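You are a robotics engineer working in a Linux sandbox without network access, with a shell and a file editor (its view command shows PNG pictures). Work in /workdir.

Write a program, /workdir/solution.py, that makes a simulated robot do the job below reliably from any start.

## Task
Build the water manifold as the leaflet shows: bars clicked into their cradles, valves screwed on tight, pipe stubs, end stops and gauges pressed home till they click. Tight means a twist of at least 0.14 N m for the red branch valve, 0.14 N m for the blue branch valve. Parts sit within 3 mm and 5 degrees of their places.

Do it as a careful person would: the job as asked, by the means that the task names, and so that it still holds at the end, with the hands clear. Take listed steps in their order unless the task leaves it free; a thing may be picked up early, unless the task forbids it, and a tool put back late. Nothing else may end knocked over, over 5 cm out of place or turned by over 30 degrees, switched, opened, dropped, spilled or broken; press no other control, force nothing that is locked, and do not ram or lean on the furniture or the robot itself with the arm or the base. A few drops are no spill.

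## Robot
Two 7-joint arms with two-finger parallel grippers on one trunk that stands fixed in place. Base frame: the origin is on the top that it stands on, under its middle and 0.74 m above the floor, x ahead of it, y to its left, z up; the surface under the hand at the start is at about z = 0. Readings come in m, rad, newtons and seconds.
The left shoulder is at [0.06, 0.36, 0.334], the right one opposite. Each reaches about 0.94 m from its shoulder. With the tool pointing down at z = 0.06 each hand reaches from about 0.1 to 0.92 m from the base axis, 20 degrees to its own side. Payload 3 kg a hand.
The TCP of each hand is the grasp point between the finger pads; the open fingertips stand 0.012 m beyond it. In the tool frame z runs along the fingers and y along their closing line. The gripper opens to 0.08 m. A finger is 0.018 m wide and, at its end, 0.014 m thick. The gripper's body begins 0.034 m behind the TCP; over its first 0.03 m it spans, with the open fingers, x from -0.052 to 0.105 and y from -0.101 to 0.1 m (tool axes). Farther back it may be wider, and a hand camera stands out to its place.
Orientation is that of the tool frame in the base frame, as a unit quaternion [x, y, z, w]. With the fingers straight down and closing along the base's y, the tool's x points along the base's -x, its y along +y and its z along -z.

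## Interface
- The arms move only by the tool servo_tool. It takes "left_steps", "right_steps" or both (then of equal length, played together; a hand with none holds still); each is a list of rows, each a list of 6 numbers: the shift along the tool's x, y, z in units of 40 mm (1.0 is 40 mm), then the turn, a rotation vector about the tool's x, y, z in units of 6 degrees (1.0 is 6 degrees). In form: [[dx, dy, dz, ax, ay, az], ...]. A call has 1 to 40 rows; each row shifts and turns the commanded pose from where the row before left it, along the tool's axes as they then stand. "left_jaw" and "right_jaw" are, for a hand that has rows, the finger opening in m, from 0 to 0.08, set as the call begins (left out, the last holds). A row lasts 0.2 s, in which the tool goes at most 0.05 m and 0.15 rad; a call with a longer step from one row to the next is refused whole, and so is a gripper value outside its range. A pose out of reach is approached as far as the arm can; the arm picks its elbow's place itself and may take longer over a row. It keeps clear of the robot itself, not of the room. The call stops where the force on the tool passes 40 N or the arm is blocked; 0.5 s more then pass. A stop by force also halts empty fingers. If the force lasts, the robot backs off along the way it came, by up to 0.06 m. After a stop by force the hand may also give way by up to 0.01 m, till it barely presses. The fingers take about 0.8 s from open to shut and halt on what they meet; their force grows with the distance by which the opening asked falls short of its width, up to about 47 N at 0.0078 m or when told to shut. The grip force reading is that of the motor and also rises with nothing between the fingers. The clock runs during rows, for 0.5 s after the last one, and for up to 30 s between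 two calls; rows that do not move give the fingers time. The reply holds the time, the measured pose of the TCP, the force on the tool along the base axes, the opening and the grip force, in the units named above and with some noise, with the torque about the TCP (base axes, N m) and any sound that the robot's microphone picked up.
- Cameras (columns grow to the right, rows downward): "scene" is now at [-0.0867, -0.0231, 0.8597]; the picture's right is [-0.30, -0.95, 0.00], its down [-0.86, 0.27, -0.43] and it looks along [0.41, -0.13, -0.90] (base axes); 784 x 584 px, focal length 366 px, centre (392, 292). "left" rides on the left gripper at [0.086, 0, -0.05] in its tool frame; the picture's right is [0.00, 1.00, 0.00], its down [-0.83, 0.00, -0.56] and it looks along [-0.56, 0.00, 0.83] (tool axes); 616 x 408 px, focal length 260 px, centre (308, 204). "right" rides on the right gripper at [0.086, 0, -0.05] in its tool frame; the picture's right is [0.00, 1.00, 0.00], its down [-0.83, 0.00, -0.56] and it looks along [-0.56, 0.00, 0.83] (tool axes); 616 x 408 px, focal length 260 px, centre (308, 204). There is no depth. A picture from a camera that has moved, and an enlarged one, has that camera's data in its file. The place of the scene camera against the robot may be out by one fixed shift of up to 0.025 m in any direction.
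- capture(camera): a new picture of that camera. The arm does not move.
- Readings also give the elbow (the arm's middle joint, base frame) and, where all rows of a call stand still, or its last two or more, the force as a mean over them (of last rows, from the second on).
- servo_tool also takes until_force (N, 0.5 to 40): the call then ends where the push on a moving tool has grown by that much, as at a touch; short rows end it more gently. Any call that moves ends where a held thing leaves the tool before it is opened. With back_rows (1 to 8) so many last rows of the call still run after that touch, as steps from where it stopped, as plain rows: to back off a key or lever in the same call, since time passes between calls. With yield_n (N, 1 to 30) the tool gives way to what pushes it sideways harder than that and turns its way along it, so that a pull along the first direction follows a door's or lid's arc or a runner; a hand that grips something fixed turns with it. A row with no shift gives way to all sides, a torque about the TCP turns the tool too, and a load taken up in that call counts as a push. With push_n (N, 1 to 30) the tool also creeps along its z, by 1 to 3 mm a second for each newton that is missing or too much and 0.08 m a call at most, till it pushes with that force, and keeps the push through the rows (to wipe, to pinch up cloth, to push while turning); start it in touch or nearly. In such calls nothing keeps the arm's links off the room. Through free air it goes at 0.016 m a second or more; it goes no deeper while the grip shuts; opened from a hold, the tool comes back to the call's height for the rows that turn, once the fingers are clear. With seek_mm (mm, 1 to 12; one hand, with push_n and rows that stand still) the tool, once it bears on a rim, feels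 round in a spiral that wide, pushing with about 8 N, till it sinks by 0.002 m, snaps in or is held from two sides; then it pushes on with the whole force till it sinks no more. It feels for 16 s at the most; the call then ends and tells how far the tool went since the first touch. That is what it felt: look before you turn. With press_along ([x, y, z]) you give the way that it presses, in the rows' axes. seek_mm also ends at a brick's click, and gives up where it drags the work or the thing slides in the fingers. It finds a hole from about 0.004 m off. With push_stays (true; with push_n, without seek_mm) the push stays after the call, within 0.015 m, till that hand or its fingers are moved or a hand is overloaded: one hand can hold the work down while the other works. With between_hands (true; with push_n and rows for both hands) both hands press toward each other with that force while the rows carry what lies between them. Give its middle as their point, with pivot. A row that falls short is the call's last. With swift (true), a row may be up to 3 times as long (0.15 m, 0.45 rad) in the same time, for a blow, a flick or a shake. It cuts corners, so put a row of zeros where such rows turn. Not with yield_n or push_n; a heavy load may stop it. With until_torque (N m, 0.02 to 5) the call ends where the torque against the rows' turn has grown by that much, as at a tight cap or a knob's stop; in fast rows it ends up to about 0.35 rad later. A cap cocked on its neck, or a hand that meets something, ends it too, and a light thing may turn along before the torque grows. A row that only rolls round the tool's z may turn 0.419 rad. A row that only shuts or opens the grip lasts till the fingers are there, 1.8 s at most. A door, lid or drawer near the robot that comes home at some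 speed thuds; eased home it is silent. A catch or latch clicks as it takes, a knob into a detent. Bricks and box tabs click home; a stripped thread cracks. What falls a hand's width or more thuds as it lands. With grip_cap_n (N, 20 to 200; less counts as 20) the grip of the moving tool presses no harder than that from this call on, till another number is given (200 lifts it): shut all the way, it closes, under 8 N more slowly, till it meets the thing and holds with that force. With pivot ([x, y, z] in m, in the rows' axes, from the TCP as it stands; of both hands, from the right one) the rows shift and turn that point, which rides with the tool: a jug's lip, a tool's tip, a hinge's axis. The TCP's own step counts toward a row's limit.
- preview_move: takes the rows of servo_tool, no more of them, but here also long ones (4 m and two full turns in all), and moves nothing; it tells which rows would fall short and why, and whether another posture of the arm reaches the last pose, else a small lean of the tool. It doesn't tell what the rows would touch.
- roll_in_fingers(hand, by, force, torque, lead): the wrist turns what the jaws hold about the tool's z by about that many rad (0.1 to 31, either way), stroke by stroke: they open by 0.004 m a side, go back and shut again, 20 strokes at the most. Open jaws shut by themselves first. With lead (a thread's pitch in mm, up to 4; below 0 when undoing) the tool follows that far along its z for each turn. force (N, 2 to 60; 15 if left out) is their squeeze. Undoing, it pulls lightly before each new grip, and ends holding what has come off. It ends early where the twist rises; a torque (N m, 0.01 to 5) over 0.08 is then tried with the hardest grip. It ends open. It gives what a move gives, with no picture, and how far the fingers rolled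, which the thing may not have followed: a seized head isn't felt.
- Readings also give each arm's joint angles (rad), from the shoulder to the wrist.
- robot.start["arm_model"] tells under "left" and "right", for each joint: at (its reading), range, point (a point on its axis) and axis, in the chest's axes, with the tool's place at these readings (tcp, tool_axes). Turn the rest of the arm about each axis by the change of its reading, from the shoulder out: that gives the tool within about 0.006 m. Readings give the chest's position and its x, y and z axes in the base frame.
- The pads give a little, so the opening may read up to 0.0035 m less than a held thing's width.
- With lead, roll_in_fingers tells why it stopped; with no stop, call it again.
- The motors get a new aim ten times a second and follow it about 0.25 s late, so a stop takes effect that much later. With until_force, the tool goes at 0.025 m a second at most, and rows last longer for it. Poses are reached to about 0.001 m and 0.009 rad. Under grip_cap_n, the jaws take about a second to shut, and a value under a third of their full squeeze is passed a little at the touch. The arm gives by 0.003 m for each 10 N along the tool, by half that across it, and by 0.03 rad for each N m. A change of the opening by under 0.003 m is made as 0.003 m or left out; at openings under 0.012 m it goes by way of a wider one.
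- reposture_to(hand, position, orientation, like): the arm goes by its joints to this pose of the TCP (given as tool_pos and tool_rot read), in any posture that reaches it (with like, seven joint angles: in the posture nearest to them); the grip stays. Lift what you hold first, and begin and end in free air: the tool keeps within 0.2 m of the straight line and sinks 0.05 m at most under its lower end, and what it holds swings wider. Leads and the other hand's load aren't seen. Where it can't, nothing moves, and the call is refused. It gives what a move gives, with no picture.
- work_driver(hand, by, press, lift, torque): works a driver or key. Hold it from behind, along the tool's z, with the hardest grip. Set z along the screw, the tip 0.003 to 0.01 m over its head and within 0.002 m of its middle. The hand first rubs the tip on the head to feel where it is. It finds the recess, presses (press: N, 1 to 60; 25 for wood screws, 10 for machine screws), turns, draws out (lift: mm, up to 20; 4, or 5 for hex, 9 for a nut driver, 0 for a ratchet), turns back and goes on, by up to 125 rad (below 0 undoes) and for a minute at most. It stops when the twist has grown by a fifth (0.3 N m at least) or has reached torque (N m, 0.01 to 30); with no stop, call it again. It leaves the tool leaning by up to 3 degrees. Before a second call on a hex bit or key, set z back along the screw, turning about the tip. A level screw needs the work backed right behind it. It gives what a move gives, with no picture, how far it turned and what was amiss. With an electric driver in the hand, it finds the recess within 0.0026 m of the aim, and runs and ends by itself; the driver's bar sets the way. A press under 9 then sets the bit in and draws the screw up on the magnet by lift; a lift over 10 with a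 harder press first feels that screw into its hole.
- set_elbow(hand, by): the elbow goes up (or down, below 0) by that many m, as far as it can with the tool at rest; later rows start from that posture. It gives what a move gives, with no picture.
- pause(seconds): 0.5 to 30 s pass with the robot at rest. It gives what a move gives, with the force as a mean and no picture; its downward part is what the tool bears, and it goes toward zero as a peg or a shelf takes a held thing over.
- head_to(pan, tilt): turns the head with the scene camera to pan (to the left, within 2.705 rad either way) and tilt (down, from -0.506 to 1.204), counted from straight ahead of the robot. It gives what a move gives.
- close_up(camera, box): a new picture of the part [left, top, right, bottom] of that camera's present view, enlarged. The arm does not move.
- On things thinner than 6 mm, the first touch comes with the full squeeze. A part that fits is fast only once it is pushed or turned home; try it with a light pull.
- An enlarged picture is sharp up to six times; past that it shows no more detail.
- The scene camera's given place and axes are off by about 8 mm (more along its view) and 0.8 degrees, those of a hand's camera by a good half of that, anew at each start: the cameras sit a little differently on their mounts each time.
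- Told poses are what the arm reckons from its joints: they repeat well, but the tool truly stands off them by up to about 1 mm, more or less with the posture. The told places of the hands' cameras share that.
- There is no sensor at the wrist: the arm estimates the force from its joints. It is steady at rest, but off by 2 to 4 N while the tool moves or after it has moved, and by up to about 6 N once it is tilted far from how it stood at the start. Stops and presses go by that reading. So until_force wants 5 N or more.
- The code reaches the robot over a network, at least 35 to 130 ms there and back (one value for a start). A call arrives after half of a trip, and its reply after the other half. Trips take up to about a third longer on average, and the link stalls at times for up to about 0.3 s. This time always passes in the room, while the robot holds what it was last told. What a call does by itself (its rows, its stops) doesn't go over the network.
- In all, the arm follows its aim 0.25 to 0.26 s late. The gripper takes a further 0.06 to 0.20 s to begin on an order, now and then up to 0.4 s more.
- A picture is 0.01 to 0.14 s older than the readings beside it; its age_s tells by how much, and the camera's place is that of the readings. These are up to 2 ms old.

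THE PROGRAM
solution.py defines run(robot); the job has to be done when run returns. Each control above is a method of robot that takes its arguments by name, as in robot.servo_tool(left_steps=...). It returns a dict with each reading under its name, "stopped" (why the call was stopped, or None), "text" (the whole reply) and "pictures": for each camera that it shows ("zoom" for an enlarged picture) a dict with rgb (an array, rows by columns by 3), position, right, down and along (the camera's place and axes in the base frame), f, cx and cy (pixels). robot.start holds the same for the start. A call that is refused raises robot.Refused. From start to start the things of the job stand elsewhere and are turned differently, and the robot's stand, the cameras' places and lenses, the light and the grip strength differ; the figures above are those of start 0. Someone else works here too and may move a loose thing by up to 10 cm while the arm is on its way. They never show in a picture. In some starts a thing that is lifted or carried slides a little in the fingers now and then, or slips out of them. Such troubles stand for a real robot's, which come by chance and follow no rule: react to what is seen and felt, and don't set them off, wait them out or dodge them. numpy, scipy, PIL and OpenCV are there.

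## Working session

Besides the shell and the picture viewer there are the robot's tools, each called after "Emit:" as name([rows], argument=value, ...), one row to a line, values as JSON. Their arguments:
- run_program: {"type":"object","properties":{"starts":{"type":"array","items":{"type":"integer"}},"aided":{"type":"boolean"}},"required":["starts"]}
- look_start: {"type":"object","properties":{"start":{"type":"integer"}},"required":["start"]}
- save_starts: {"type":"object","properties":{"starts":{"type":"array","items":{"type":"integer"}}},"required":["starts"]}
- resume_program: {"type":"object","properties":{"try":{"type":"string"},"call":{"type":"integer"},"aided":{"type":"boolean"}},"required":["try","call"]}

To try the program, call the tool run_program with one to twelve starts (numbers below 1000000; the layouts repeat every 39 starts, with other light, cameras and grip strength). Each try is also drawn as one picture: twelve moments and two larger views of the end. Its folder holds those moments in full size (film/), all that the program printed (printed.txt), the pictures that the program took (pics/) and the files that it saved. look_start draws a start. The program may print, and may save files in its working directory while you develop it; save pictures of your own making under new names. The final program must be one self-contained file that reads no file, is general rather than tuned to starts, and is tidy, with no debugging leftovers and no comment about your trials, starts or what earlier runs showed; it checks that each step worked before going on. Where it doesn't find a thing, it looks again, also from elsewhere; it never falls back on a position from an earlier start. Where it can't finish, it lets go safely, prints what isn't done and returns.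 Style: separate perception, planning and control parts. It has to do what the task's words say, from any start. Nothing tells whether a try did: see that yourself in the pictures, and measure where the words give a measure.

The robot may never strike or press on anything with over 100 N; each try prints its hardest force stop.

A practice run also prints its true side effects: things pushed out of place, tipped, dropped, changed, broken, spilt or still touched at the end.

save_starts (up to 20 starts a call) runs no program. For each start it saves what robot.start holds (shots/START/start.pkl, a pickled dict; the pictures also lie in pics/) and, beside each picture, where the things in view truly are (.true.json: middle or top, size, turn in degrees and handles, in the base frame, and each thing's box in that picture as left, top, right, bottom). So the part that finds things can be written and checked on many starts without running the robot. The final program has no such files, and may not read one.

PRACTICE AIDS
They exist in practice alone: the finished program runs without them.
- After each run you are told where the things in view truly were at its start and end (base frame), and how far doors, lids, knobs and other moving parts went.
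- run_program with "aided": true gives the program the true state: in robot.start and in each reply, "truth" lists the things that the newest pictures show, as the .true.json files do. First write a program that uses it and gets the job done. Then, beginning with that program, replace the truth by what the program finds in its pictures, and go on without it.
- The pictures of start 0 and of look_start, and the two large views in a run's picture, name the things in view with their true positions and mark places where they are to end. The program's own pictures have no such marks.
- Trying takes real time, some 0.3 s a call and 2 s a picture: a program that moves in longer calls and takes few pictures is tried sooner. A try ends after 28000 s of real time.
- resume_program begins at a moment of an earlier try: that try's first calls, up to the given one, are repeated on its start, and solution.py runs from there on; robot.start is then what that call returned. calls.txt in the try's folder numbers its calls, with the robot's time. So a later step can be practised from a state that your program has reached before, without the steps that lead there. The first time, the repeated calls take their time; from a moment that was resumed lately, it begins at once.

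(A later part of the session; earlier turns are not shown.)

View /workdir/v/a.png

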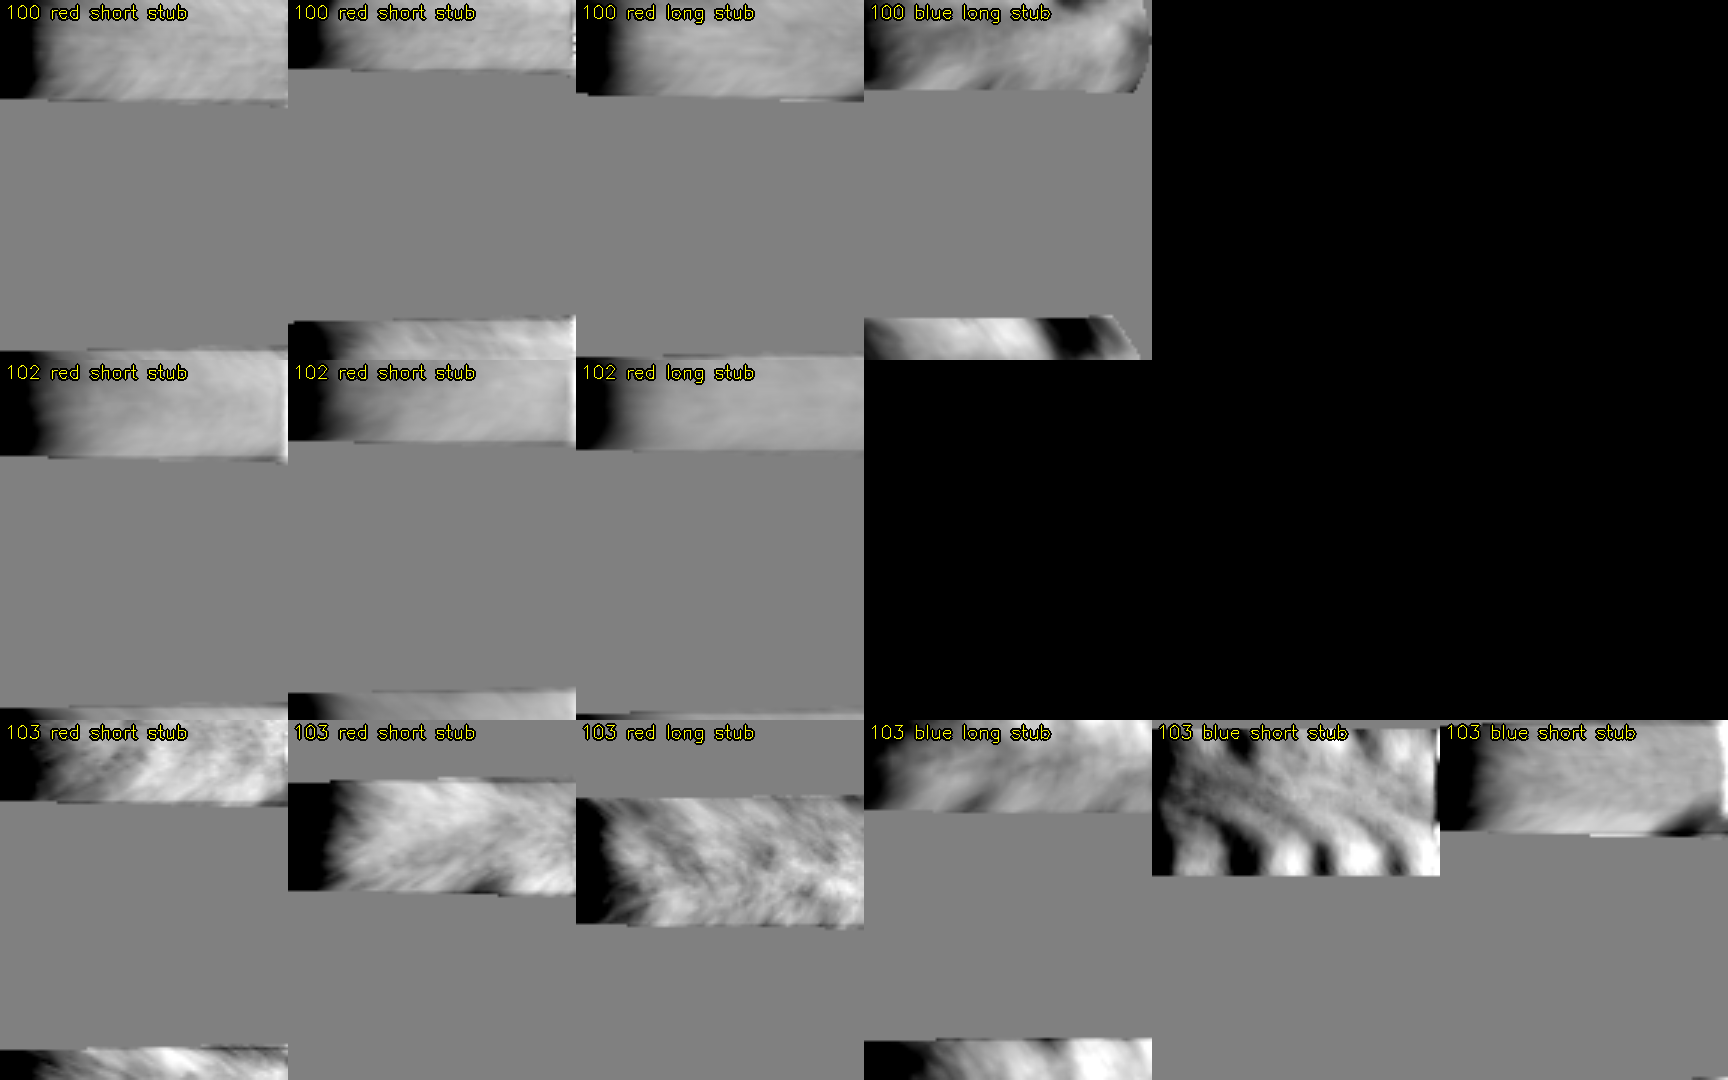

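```bash
cd /workdir; wc -l src/*.py; cat src/80_job.py
```

```text
   129 src/00_head.py
    83 src/10_solids.py
   170 src/12_parts.py
   132 src/20_view.py
   213 src/24_fit.py
   377 src/26_find.py
   105 src/30_scene.py
   142 src/40_kin.py
   180 src/42_room.py
    66 src/44_station.py
   137 src/46_grasp.py
   343 src/48_plan.py
   169 src/60_body.py
   137 src/62_pilot.py
   409 src/70_skills.py
   173 src/80_job.py
  2965 total


# ======================================================================================
# The job
# ======================================================================================

class Job:
    """Works through the leaflet, and deals with what goes wrong on the way."""

    def __init__(self, robot):
        self.body = Body(robot)
        self.pilot = Pilot(self.body)
        self.scene = self.pilot.scene
        self.planner = Planner(self.body.arms, self.scene, self.body.posture)
        self.fitter = Fitter(self.pilot, self.planner)
        self.places, self.mendings = [], 0

    def carry_out(self, move, place=None):
        """Makes a move, unless the look before it shows that it has to be planned anew."""
        fitter = self.fitter
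        try:
            tool = fitter.approach(move)
            if tool is None:
                if move.thing not in self.scene.loose and self.scene.missing():
                    self.planner.shunned.append(move.pick)
                    self.pilot.look_over(move.thing.middle)
                return
            fitter.take(move, tool)
            if move.way == "mount":
                fitter.mount(place)
            elif move.way == "slide":
                fitter.slide(move)
            else:
                fitter.set_down(move.drop, move.target)
        except Setback as setback:
            self.planner.shunned += [move.drop if fitter.move else move.pick] * (1 + isinstance(setback, OutOfReach))
            self.recover(move.hand, setback)

    def recover(self, hand, setback):
        """Puts back what a hand still holds, gets it clear, and looks how things stand."""
        fitter, where = self.fitter, self.body.tool(hand)[:3, 3]
        if where[2] < 0.25:
            fitter.lift(hand, 0.04)
        if fitter.move and self.body.width(hand) > 5 * MM:
            where = fitter.move.thing.middle
            try:
                fitter.set_down(fitter.move.pick, fitter.move.thing.pose)
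            except Setback as new_setback:
                setback = new_setback
                self.let_go()
        fitter.move = None
        if isinstance(setback, Astray):
            where = setback.part.middle
            self.undo(next(place for place in self.places if place.part is setback.part))
        if self.scene.missing() or not isinstance(setback, OutOfReach):
            self.pilot.look_over(where)

    def undo(self, place):
        """Counts a mounted part among the loose ones again, unless it is screwed on or carries another."""
        place.done = False
        if not place.turns and not any(p.base is place and p.part in self.scene.mounted for p in self.places):
            self.scene.mounted.remove(place.part)
            self.scene.loose.append(Thing(place.part.kind, place.part.colour, place.part.pose))
            place.clicks = 0

    def let_go(self):
        """Lowers a held part onto whatever is under it, and opens the fingers."""
        fitter = self.fitter
        if fitter.move:
            hand = fitter.move.hand
            tool = self.body.tool(hand)
            if self.body.width(hand) > 5 * MM:
                fitter.lower(hand, raised(tool, -fitter.held().points[:, 2].min()))
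            fitter.release(PICK_LIFT)

    def fetch(self, place):
        """Gets a part to its place."""
        offsets = iter([(0, 0), (0.06, 0.06), (-0.04, -0.06)])
        for _ in range(14):
            self.mend(place)
            if place.part in self.scene.mounted or (place.base and not place.base.done):
                return
            move = self.planner.next_move(place)
            if move:
                self.carry_out(move, place)
            elif (offset := next(offsets, None)) is None:
                return
            elif self.scene.missing():
                self.pilot.look_everywhere(offset)
            else:
                for part in self.planner.parts_for(place):
                    self.pilot.look_over(part.middle + np.r_[offset, 0])

    def attempt(self, skill, *arguments):
        try:
            skill(*arguments)
        except Setback as setback:
            self.recover(min(HANDS, key=lambda h: self.body.tool(h)[2, 3]), setback)

    def screw(self, place):
        Screwer(self.fitter, place).screw()

    def press(self, part, clicks):
        """Presses on a mounted part if a click is wanting."""
        if part in self.scene.mounted and self.body.clicks < clicks:
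            self.attempt(self.fitter.press_home, part, clicks)

    def mend(self, place):
        """Presses the bars again, that of a place first, if a click is wanting and a thing was heard to spring out."""
        clicks = max(place.clicks, self.clicks_due())
        if self.body.clicks >= clicks:
            self.mendings = 2 * self.body.pops
        elif self.mendings < 2 * self.body.pops:
            self.mendings += 1
            bars = [p.part for p in self.places if p.done and p.base is None]
            for bar in sorted(bars, key=lambda bar: bar is not place.bar):
                self.press(bar, clicks)

    def fasten(self, place):
        """Presses a mounted part till it clicks, or screws it tight. A bar that stays loose is to be put on anew."""
        is_valve = place.part.kind == "valve"
        for _ in range(3):
            if not is_valve:
                self.press(place.part, place.clicks)
            self.mend(place)
            if is_valve and place.part in self.scene.mounted and not place.tight and place.turns < 2 * THREAD_TURNS + 1:
                self.attempt(self.screw, place)
        if place.part in self.scene.mounted:
            place.done = place.tight if is_valve else self.body.clicks >= place.clicks
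            if not place.done and place.base is None:
                self.undo(place)

    def clicks_due(self):
        return sum(place.done and place.part.kind != "valve" for place in self.places)

    def work(self):
        self.pilot.survey()
        self.places = leaflet_steps(self.scene.board)
        for thing in list(self.planner.hemmed_in(self.places)):
            move = thing in self.scene.loose and self.planner.first_of([(thing, None, 1)])
            if move:
                self.carry_out(move)
        twice_over = [place for kind in DEPTHS for place in self.places * 2 if place.part.kind == kind]
        for place in twice_over + self.places:
            for _ in range(2):
                if not place.done and (place.base is None or place.base.done):
                    self.fetch(place)
                    self.fasten(place)
        for place in self.places:
            if place.done and place.part.kind in ("bar", "end stop", "gauge"):
                self.press(place.part, self.clicks_due())

    def finish(self):
        """Gets the hands clear, and tells what is left undone."""
        self.let_go()
        for hand in HANDS:
            try:
                self.pilot.park(hand)
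            except Setback:
                self.fitter.lift(hand, 0.1)
        undone = [str(place.part) for place in self.places if not place.done]
        if self.body.clicks < self.clicks_due():
            undone.append("a part that sprang out is not clicked in again")
        print("Not done: " + ", ".join(undone) if undone or not self.places else "The manifold is built.")


def run(robot):
    job = Job(robot)
    try:
        job.work()
    except (Setback, robot.Refused) as trouble:
        print(f"The work had to stop: {trouble}")
    job.finish()
```

```bash
cd /workdir; cat src/26_find.py src/30_scene.py
```

```text
# ======================================================================================
# Perception: finding things
# ======================================================================================

# By how much a new guess must outdo what was seen before.
TRUST = {"end stop": 1.4}


class Sheet:
    """A view laid flat on a level just above the bench, for matching stencils of the parts."""
    CELL, LEVEL, PAD = 2 * MM, 0.02, 130

    def __init__(self, view, area, known, see_through=False):
        self.eye, self.origin = view.eye, np.asarray(area[0]) - self.PAD * self.CELL
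        x, y = np.meshgrid(*(np.arange(a, b, self.CELL) for a, b in zip(*area)))
        points = np.stack([x, y, np.full_like(x, self.LEVEL)], -1)
        share = view.sample(view.project(points)) * (view.shows(points) & view.steep(points))[..., None]
        self.share = np.pad(share, ((self.PAD, self.PAD), (self.PAD, self.PAD), (0, 0)))
        for thing in known:
            self.blank(thing, see_through and thing.kind != "leaflet")

    def cells(self, points):
        """Where points appear on the sheet."""
        ray = points - self.eye
        on_level = self.eye + ray * (self.LEVEL - self.eye[2]) / np.minimum(ray[..., 2:], -0.01)
        return (on_level[..., :2] - self.origin) / self.CELL

    def blank(self, thing, own_colours=False):
        """Wipes a thing off the sheet, or only the colours that it may show itself."""
        shown = {WOOD: [], BRASS: [BRASS, WHITE], RED: [RED, BRASS], BLUE: [BLUE, WHITE]} if own_colours else {}
        for solid in thing.shape.solids:
            ring = cv2.convexHull(self.cells(carry(thing.pose, solid.corners)).round().astype(np.int32))
            mask = np.zeros(self.share.shape[:2], np.uint8)
            cv2.fillConvexPoly(mask, ring, 1)
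            cv2.polylines(mask, [ring], True, 1, 2)
            self.share[mask > 0] *= ~np.isin(range(7), shown.get(solid.colour, range(7)))

    def stencil(self, shape, pose, colours):
        """Weights for each colour, with a rim that should not show it, and the corner cell."""
        corners = [carry(pose, s.corners) for s in shape.solids]
        cells = [self.cells(c) for c in corners]
        low = np.concatenate(cells).min(0).astype(int) - 4
        size = np.concatenate(cells).max(0).astype(int) + 5 - low
        label = np.zeros(size[::-1] * 2, np.uint8)
        for k in np.argsort([-np.linalg.norm(c.mean(0) - self.eye) for c in corners]):
            ring = cv2.convexHull((cells[k] - low + 0.25).astype(np.float32) * 2)
            cv2.fillConvexPoly(label, (ring * 16).astype(np.int32), int(shape.colours[k]), shift=4)
        rim = cv2.dilate(label, np.ones((11, 11))).astype(bool) & ~cv2.dilate(label, np.ones((3, 3))).astype(bool)
        weights = np.stack([TELLING[c] * (label == c) - 0.6 / len(colours) * rim for c in colours], -1)
        return cv2.resize(weights.astype(np.float32), size.tolist(), interpolation=cv2.INTER_AREA), low

    def matches(self, kind, colour, rests, low, high):
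        """For each way of resting, the best place with the middle between two cells: (gain, thing, rest)."""
        shape = shape_of(kind, colour)
        colours = [c for c in set(shape.colours) if TELLING[c] > 0]
        middle = (low + high) // 2
        place = self.origin + middle * self.CELL
        x0, y0 = np.maximum(low - self.PAD, 0)
        evidence = (self.share[y0:high[1] + self.PAD, x0:high[0] + self.PAD] @ LIKENESS[colours].T).clip(-1, 1)
        found = []
        for rest in rests:
            best = (0.0, None, rest)
            for yaw in rest.yaws:
                pose = shift(*place) @ spin(EZ, yaw) @ rest.pose
                weights, corner = self.stencil(shape, pose, colours)
                x, y = corner + low - middle - (x0, y0)
                width, height = weights.shape[1::-1] + high - low
                window = evidence[max(y, 0):y + height, max(x, 0):x + width]
                if window.shape[:2] == (height, width):
                    _, score, _, at = cv2.minMaxLoc(cv2.matchTemplate(window, weights, cv2.TM_CCORR))
                    gain = score - 0.35 * np.abs(weights).sum()
                    if gain > best[0]:
                        best = (gain, Thing(kind, colour, shift(*(at + low - middle) * self.CELL) @ pose), rest)
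            if best[1]:
                found.append(best)
        return found

    def blobs(self, colours):
        """Patches of these colours: first cell, last cell, and the area of each colour (m2)."""
        mask = (self.share[..., colours].sum(-1) > 0.5).astype(np.uint8)
        for cleaning in (cv2.MORPH_CLOSE, cv2.MORPH_OPEN):
            mask = cv2.morphologyEx(mask, cleaning, np.ones((3, 3)))
        count, labels, stats, _ = cv2.connectedComponentsWithStats(mask)
        for k in range(1, count):
            x, y, w, h, cells = stats[k]
            if cells >= 40:
                inside = cv2.dilate((labels[y - 3:y + h + 3, x - 3:x + w + 3] == k).astype(np.uint8), np.ones((7, 7)))
                areas = self.share[y - 3:y + h + 3, x - 3:x + w + 3][inside > 0].sum(0) * self.CELL ** 2
                yield np.array([x, y]), np.array([x + w, y + h]), areas

    def guesses(self, kinds):
        """Explains the sheet's coloured patches by things of these kinds: lists of rivals, the best first."""
        colours = list({c for kind in kinds for c in shape_of(*kind).colours if c < GREY})
        found, tried = [], set()
        for _ in range(5):
            for low, high, areas in [b for b in self.blobs(colours) if (*b[0], *b[1]) not in tried]:
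                matches = [match for kind, colour in kinds if could_be(kind, colour, areas)
                           for match in self.matches(kind, colour, rest_poses(kind), low, high)]
                matches.sort(key=lambda match: -match[0])
                if not matches:
                    tried.add((*low, *high))
                    continue
                rivals = []
                for gain, thing, rest in matches[:4]:
                    if (high - low).max() * self.CELL > 2 * thing.shape.radius + 0.04:
                        cell = ((thing.middle[:2] - self.origin) / self.CELL).astype(int)
                        closer = self.matches(thing.kind, thing.colour, [rest], cell - 8, cell + 8)
                        thing = closer[0][1] if closer else thing
                    rivals += [thing] * int(gain > 0.55 * matches[0][0])
                found.append(rivals)
                self.blank(rivals[0])
        return found


def could_be(kind, colour, areas):
    """Whether a patch holds enough of the colours that a kind of thing must show (mm2)."""
    needs = {"board": {WOOD: 15000}, "rack": {WOOD: 2000}, "bar": {BRASS: 2000, colour: 300},
             "valve": {BRASS: 250, colour: 50}, "end stop": {BRASS: 200}, "gauge": {}}.get(kind, {colour: 400})
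    if kind == "gauge" and areas[WHITE] < 300 * MM ** 2:
        needs = {BRASS: 200}
    return all(areas[c] > a * MM ** 2 for c, a in needs.items())


def overlap(a, b):
    """Whether two things would take up the same room; a stub may stand in a rack."""
    if np.linalg.norm(a.middle - b.middle) > a.shape.radius + b.shape.radius:
        return False
    if "rack" in (a.kind, b.kind) and (a.racked or b.racked):
        return False
    points = np.r_[a.shape.points, a.shape.cores]
    return b.shape.distance(carry(inverse(b.pose) @ a.pose, points)).min() < -4.5 * MM


def merit(thing, views, others, least):
    """How much of the pictures a thing explains; 0 unless one of them bears it out this well."""
    ratings = [agreement(thing, [view], others) for view in views]
    if thing.kind == "valve" and thing.axis[2] > 0.9:  # its tall flanks mirror the bench
        least *= 0.6
    if max(score * (shown > 0.3) for score, _, shown in ratings) < least:
        return 0.0
    if min(score * (shown > 0.7) for score, _, shown in ratings) < -0.5:
        return 0.0
    odd = thing.axis[2] < -0.5 or (thing.kind in ROUND and thing.axis[2] < 0.9)
    rolled = thing.kind == "valve" and abs(thing.pose[2, 0]) > 0.3
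    gains = [(score - 0.2) * size / ((view.eye - thing.middle) ** 2).sum()
             for view, (score, size, _) in zip(views, ratings)]
    return (0.8 if odd else 0.9 if rolled else 1.0) * sum(gains)


def choose(rated, known):
    """The best of some rated things that have room beside each other and the known ones."""
    found = []
    for gain, thing in sorted(rated, key=lambda r: -r[0]):
        if gain > 0 and not any(overlap(thing, o) for o in known + found):
            found.append(thing)
    return found


class Glimpse:
    """The part of a view round an end stop, in cells of a millimetre."""
    # What brass, any other colour but the bench's, and dark brass count in a cell, and what the cell costs, where it
    # should show: the ring, brass that mirrors the lit room, the bore, brass that mirrors the bench, and nothing.
    WORTH = np.array([(-0.3, 1.6, 0, -0.5), (2.1, 0.7, -1.2, -1), (1, 0.7, 1.5, -1.2), (1.5, 0.7, 0.8, -1),
                      (-0.5, 0, 0, 0)], np.float32)
    SLACK = 4

    def __init__(self, view, middle, others):
        across, axes = np.arange(-25, 26) * MM, turn_onto(EZ, middle - view.eye)[:3, :2]
        points = middle + np.stack(np.meshgrid(across, across), -1) @ axes.T
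        pixels = view.project(points).astype(np.float32)
        share = view.sample(pixels)
        level = cv2.remap(view.rgb[..., 0].astype(np.float32), pixels, None, cv2.INTER_LINEAR)
        brass = share[..., BRASS]
        depth, owner, _, colour = (a.reshape(brass.shape) for a in view.trace(pixels.reshape(-1, 2), others))
        bright = np.percentile(level[brass >= min(brass.max(), 0.8)], 80) + 1
        coloured = np.where(owner < 0, 1 - brass - share[..., BENCH], 0.25 * (1 - brass))
        self.cells = np.stack([brass, coloured, brass * soft((0.62 - level / bright) / 0.2), 1 + 0 * brass], -1)
        self.cells[(depth < np.linalg.norm(middle - view.eye)) | (colour == BRASS) | ~view.shows(points)] = 0
        self.eye, self.rays = view.eye, view.rays(pixels[self.SLACK:-self.SLACK, self.SLACK:-self.SLACK])

    def likelihood(self, pose):
        """How well an end stop near a pose explains the cells."""
        shape = shape_of("end stop", BRASS)
        eye, rays = carry(inverse(pose), self.eye), self.rays.reshape(-1, 3) @ pose[:3, :3]
        depths = shape.hit(eye, rays)
        on = np.isfinite(depths.min(1))
        rays, depths, part = rays[on], depths[on], np.full(len(on), 4)
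        planes, points = shape.planes[depths.argmin(1)], eye + rays * depths.min(1)[:, None]
        faces = ((planes[..., :3] * points[:, None]).sum(-1) + planes[..., 3]).argmax(1)
        normals = planes[np.arange(len(rays)), faces, :3]
        mirrors_room = (rays - 2 * (normals * rays).sum(1)[:, None] * normals) @ pose[2, :3] > 0
        part[on] = np.where(depths.argmin(1) % 2, np.where(mirrors_room, 1, 3), depths.argmin(1))
        worth = self.WORTH[part].reshape(*self.rays.shape[:2], 4)
        return cv2.matchTemplate(self.cells.astype(np.float32), worth, cv2.TM_CCORR).max()


def check_end_stop(stop, views, others, is_new):
    """Finds out which way up an end stop is, which its outline hardly tells; gives whether it looks like one at all."""
    clear = [view for view in views if view.true_to_colour(stop) and agreement(stop, [view], others)[2] > 0.6]
    clear = sorted(clear, key=lambda view: -unit(view.eye - stop.middle)[2])[:3]
    if not clear:
        return True
    glimpses = [Glimpse(view, stop.middle, without(others, stop)) for view in clear]
    place = shift(*stop.middle[:2], stop.points[:, 2].min())

    def rating(pose):
        favour = 10 * (pose[2, 2] > 0.9) + (3 if is_new else 25) * (pose is stop.pose)
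        return np.mean([glimpse.likelihood(pose) for glimpse in glimpses]) + favour
    poses = [stop.pose] + [place @ spin(EZ, yaw) @ rest.pose for rest in rest_poses("end stop") for yaw in rest.yaws]
    score, best = max(((rating(pose), pose) for pose in poses), key=lambda r: r[0])
    if best is not stop.pose:
        stop.pose = best
        fit_on_bench(stop, clear, others)
    return score > 200 or not is_new


def check_bar(bar, views, others):
    """Finds out which way up a bar is; only its studs tell, where they stand out from its body."""
    body, stud = Shape(bar.shape.solids[:-3]), Shape(bar.shape.solids[-2:-1])
    beside = without(others, bar) + [Thing(bar.kind, bar.colour, bar.pose, body)]

    def gain(pose):
        studs = [Thing(bar.kind, bar.colour, pose @ shift(k * STUD_PITCH), stud) for k in (-1, 0, 1)]
        return sum((score - 0.1) * size for score, size, _ in (agreement(s, views, beside) for s in studs))
    rolled = bar.pose @ spin(EX, np.array([1, 2, 3]) * np.pi / 2, BAR_TOP / 2 * EZ)
    best = max(rolled[rolled[:, 2, 2] > -0.5], key=gain)
    if gain(best) > gain(bar.pose) + 30 * MM ** 2:
        bar.pose = best
        fit_on_bench(bar, views, others)


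def discover(views, kinds, known, area, former=()):
    """The things of some kinds (with their colours) beside the known ones; former ones may stay."""
    rated = []
    for thing in former:
        fit_on_bench(thing, views, known + list(former))
        rated.append((TRUST.get(thing.kind, 1.08) * merit(thing, views, known + list(former), 0.25), thing))
    for view in views:
        guesses = Sheet(view, area, known).guesses(kinds)
        for thing in itertools.chain(*guesses):
            others = known + [rivals[0] for rivals in guesses if not overlap(rivals[0], thing)]
            support = fit_on_bench(thing, [view], others)
            least = 0.5 if thing.kind == "gauge" and thing.axis[2] > -0.9 else 0.25
            if support > least and within(thing.middle, area, 0.01):
                rated.append((merit(thing, views, others, 0.55), thing))
    found = choose(rated, known)
    found = [t for k, t in enumerate(found) if t in former or merit(t, views, known + found[:k], 0.4) > 0]
    for bar in [t for t in found if t.kind == "bar"]:
        check_bar(bar, views, known + found)
    return [t for t in found if t.kind != "end stop" or check_end_stop(t, views, known + found, t not in former)]


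def find_board(view, known):
    """The board in a view, told from other wood by its cradles; None if it isn't there."""
    for board in discover([view], [("board", WOOD)], known, ((0.05, -0.6), (0.6, 0.6))):
        score, _, shown = agreement(Thing("board", WOOD, board.pose, Shape(board.shape.solids[1:])), [view], known)
        if score > 0.5 and shown > 0.45:
            return board
    return None


def find_stray(kind, colour, views, known, area):
    """A part that has fallen onto other things, and may lie at any height and slope; None if there is none."""
    def fitness(thing):
        score, size, _ = agreement(thing, views, known)
        return (score - 0.2) * size
    starts, rated = [], []
    for view in views:
        for guess in itertools.chain(*Sheet(view, area, known, see_through=True).guesses([(kind, colour)])):
            ray = (view.eye - guess.middle) / (view.eye - guess.middle)[2]
            higher = [Thing(kind, colour, shift(*height * ray) @ guess.pose) for height in np.arange(0, 0.1, 0.012)]
            starts.append(max(((fitness(t), t) for t in higher), key=lambda r: r[0]))
    for _, start in sorted(starts, key=lambda r: -r[0])[:6]:
        across = unit(np.cross(start.pose[:3, 0] if kind == "bar" else start.axis, EZ) + 1e-6 * EX)
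        for slope in np.array([0, 1, -1]) * (10 if kind == "bar" else 35) * DEG:
            thing = Thing(kind, colour, spin(across, slope, start.middle) @ start.pose)
            support = fit_freely(thing, views, known)
            if support > 0.3 and thing.points[:, 2].min() > -4 * MM:
                rated.append((support * merit(thing, views, known, 0.5), thing))
    return next(iter(choose(rated, known)), None)


def at_rest(kind, pose, floor):
    """The pose in which a thing comes to rest on a level floor, let go just above it."""
    def tilt(rest):
        up = rest.pose[2, :3]
        if kind in ROUND:
            return abs(np.arccos(up[2]) - np.arccos(pose[2, 2].clip(-1, 1)))
        return np.arccos(np.clip(up @ pose[2, :3], -1, 1))
    shape, rest = shape_of(kind, RED), min(rest_poses(kind), key=tilt)
    middle = carry(pose, shape.middle)
    along = np.argmin(np.abs(rest.pose[2, :3])) if abs(rest.pose[2, 2]) > 0.9 else 2
    yaw = heading(pose[:3, along]) - heading(rest.pose[:3, along])
    return shift(*middle[:2], floor) @ spin(EZ, yaw) @ rest.pose


def holes_of(rack):
    return [rack.pose @ shift(x, 0, RACK_FLOOR) for x in RACK_HOLES]


def stub_in(hole, things):
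    return next((t for t in things if t.racked and np.linalg.norm(t.pose[:3, 3] - hole[:3, 3]) < 25 * MM), None)


def fit_lean(stub, hole, views, others):
    """Fits a stub that leans in a rack's hole."""
    pivot = carry(hole, (RACK_TOP - RACK_FLOOR) / 2 * EZ)
    stub.pose = shift(*pivot) @ turn_onto(EZ, stub.axis) @ shift(*-pivot) @ hole
    fit(stub, views, others, frame(p=pivot), (0, 0, 0, 0.08, 0.08, 0))


def find_leaning(kind, colour, views, known):
    """A stub that has fallen back into a rack, and leans there; None if there is none."""
    rated = []
    for hole in [hole for rack in known if rack.kind == "rack" for hole in holes_of(rack) if not stub_in(hole, known)]:
        rivals = [Thing(kind, colour, hole @ spin(flat(way), lean * DEG, (RACK_TOP - RACK_FLOOR) / 2 * EZ))
                  for lean in (4, 8, 12) for way in ALL_ROUND]
        stub = max(rivals, key=lambda rival: agreement(rival, views, known)[0])
        fit_lean(stub, hole, views, known)
        rated.append((merit(stub, views, known, 0.4), stub))
    return next(iter(choose(rated, known)), None)


def stubs_in(rack, views, known, former):
    """The stubs in a rack's holes, new ones taken for short; former ones stay unless the pictures deny them."""
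    views, found = [view for view in views if view.true_to_colour(rack)], []
    for hole in holes_of(rack):
        same = stub_in(hole, former)
        others = known + without(former, same)
        if same:
            if same.axis[2] < np.cos(2 * DEG) and views:
                fit_lean(same, hole, views, others)
            else:
                same.pose = hole
            score, _, shown = agreement(Thing("short stub", same.colour, same.pose), views, others)
            if score > -0.3 or shown < 0.4:
                found.append(same)
                continue
        rivals = [Thing("short stub", colour, hole) for colour in ROWS if views]
        found += choose([(merit(stub, views, others, 0.4), stub) for stub in rivals], known)
    return found


def told_by_length(stubs, colour, views, known):
    """The racked stubs of one colour, the long one being that whose upper end the pictures bear out best."""
    def gain(stub):
        usable = [view for view in views if view.true_to_colour(stub)]
        score, size, _ = agreement(Thing("long stub", colour, stub.pose, upper_end), usable, known + short)
        return (score - 0.5) * size + 150 * MM ** 2 * (stub.kind == "long stub")
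    upper_end = Shape([rod(colour, 8, *np.array(list(LENGTHS.values())) / MM)], 3 * MM)
    short = [Thing("short stub", stub.colour, stub.pose) for stub in stubs]
    stubs = [stub for stub in stubs if stub.colour == colour]
    left, tallest = PARTS - Counter((t.kind, t.colour) for t in known), max(stubs, key=gain, default=None)
    has_long = stubs and left["long stub", colour] and (gain(tallest) > 0 or len(stubs) > left["short stub", colour])
    kinds = ["long stub" if has_long and stub is tallest else "short stub" for stub in stubs]
    return [stub if stub.kind == kind else Thing(kind, colour, stub.pose) for stub, kind in zip(stubs, kinds)]


def find_leaflet(views, board):
    """The leaflet behind the board: the pose in which its card's rim parts pale from coloured."""
    corners = shape_of("leaflet", WHITE).solids[0].corners[[0, 2, 3, 1]]
    share = np.linspace(0.02, 0.98, 16)[:, None, None]
    rim = corners + share * (np.roll(corners, -1, 0) - corners)
    inward = unit(np.roll(corners, -2, 0) - np.roll(corners, -1, 0))
    best = np.array([board.pose[0, 3] + 0.24, board.pose[1, 3], 0.0])
    for step, counts in ((0.016, (9, 13, 8)), (0.006, (3, 3, 3)), (0.003, (3, 3, 3))):
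        tries = best + step * lattice(counts) * (1, 1, 3)
        poses = frame(rot(EZ, tries[:, 2]), tries * (1, 1, 0))
        inner, outer = (carry(poses, (rim + side * step * inward).reshape(-1, 3)) for side in (1, -1))
        score = np.zeros(len(tries))
        for view in views:
            pale = [view.sample(view.project(p)) @ np.array([0, 0, 0, 0, 0, 1, 0.7]) for p in (inner, outer)]
            score += ((pale[0] - pale[1]) * (view.shows(inner) & view.shows(outer))).sum(1)
        best = tries[score.argmax()]
    return Thing("leaflet", WHITE, poses[score.argmax()]) if score.max() > 8 else None


# ======================================================================================
# Perception: what is known of the room
# ======================================================================================

class Camera:
    """A hand camera, with what has been learnt of its pose on the tool and of its colours."""

    def __init__(self, picture, tool):
        axes = Rotation.from_matrix(np.transpose([picture["right"], picture["down"], picture["along"]]))
        self.on_tool, self.cast = inverse(tool) @ frame(axes.as_matrix(), picture["position"]), np.zeros(2)

    def view(self, shot):
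        view = View(shot.picture, shot.tool @ self.on_tool, self.cast)
        fingers = hand_shape(round(shot.opening / MM)).solids[:4]
        view.mask_robot([carry(shot.tool, finger.corners) for finger in fingers], shot.balls)
        return view

    def calibrate(self, far, near, board):
        """Learns from fine shots of the bench and near shots of the board; gives the views of the former."""
        self.cast = colour_cast(map(self.view, far), board.middle)
        opening = np.mean([shot.opening for shot in far])
        self.on_tool = fit_to_fingers([shot.picture for shot in far], opening, self.on_tool)
        views = [self.view(shot) for shot in far + near]
        self.on_tool = fit_to_board(views, board, self.on_tool)
        return views[:len(far)]

    def overhead(self, place, yaws):
        """Tool poses that hold the camera at a place, looking straight down."""
        return frame(rot(EZ, yaws) @ np.diag([1.0, -1.0, -1.0]), place) @ inverse(self.on_tool)


@dataclass
class Shot:
    """A picture, with the pose and the opening of its hand, and the balls that cover the arms."""
    picture: dict
    tool: np.ndarray
    opening: float
    balls: np.ndarray


class Scene:
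    """The things in the room: fixed ones, loose ones, and those mounted on the board."""

    def __init__(self, feet):
        self.fixed = [Thing("mast", ANY, np.eye(4))] + [Thing("arm foot", ANY, frame(p=foot)) for foot in feet]
        self.unseen = [Thing(kind, ANY, np.eye(4)) for kind in ("clutter", "back of the bench")]
        self.board, self.loose, self.mounted = None, [], []
        self.bench = np.array([(-0.06, -0.42), (0.8, 0.42)])

    @property
    def things(self):
        return self.fixed + self.mounted + self.loose

    def set_board(self, board):
        self.board = board
        self.fixed.append(board)
        self.bench = board.pose[:2, 3] + np.array([(-0.375, -0.675), (0.515, 0.675)])

    def area(self, middle, reach):
        """The part of the bench round a place, or all of it."""
        return self.bench if middle is None else np.clip(middle[:2] + np.array([[-reach], [reach]]), *self.bench)

    def update(self, views, middle=None, reach=0.0, held=()):
        """Brings the loose things, or those round one place, up to date with new pictures."""
        def known():
            return self.things + list(held)

        def in_sight(thing):
            usable = [view for view in views if view.true_to_colour(thing)]
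            return within(thing.middle, self.area(middle, reach)) and agreement(thing, usable, known())[2] > 0.4
        stubs = [t for t in self.loose if t.racked]
        former = [t for t in self.loose if not t.racked and in_sight(t)]
        self.loose = [t for t in self.loose if t not in former + stubs]
        area = self.area(middle, reach + 0.12)
        self.loose += discover(views, [("rack", WOOD)], known() + stubs, area, [t for t in former if t.kind == "rack"])
        stubs = [stub for rack in self.loose if rack.kind == "rack" for stub in stubs_in(rack, views, known(), stubs)]
        former = [t for t in former if t.kind != "rack"]
        self.loose += [stub for colour in ROWS for stub in told_by_length(stubs, colour, views, known() + former)]
        self.loose += discover(views, list(PARTS), known(), area, former)

    def confirm(self, thing, views):
        """Fits one loose thing to new pictures, and tells whether they bear it out."""
        support = fit_on_bench(thing, views, self.things)
        if support > 0.35 and not any(view.true_to_colour(thing) for view in views):
            return True
        return merit(thing, views, self.things, 0.25) > 0

    def add_strays(self, views, middle=None, reach=0.0):
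        """Seeks the missing parts on top of the other things, and among those of which too many have been seen."""
        for kind, colour in self.missing():
            counts = Counter((t.kind, t.colour) for t in self.things)
            doubted = [t for t in self.loose if 0 < PARTS[t.kind, t.colour] < counts[t.kind, t.colour]]
            known = [t for t in self.things if t not in doubted]
            stray = kind in LENGTHS and find_leaning(kind, colour, views, known)
            stray = stray or find_stray(kind, colour, views, known, self.area(middle, reach))
            if stray:
                self.loose = [t for t in self.loose if t not in doubted or not overlap(t, stray)] + [stray]

    def missing(self):
        return PARTS - Counter((t.kind, t.colour) for t in self.things)

    def on_board(self, thing):
        return self.board.shape.distance(carry(inverse(self.board.pose), [(*thing.middle[:2], BOARD_TOP / 2)]))[0] < 0
```

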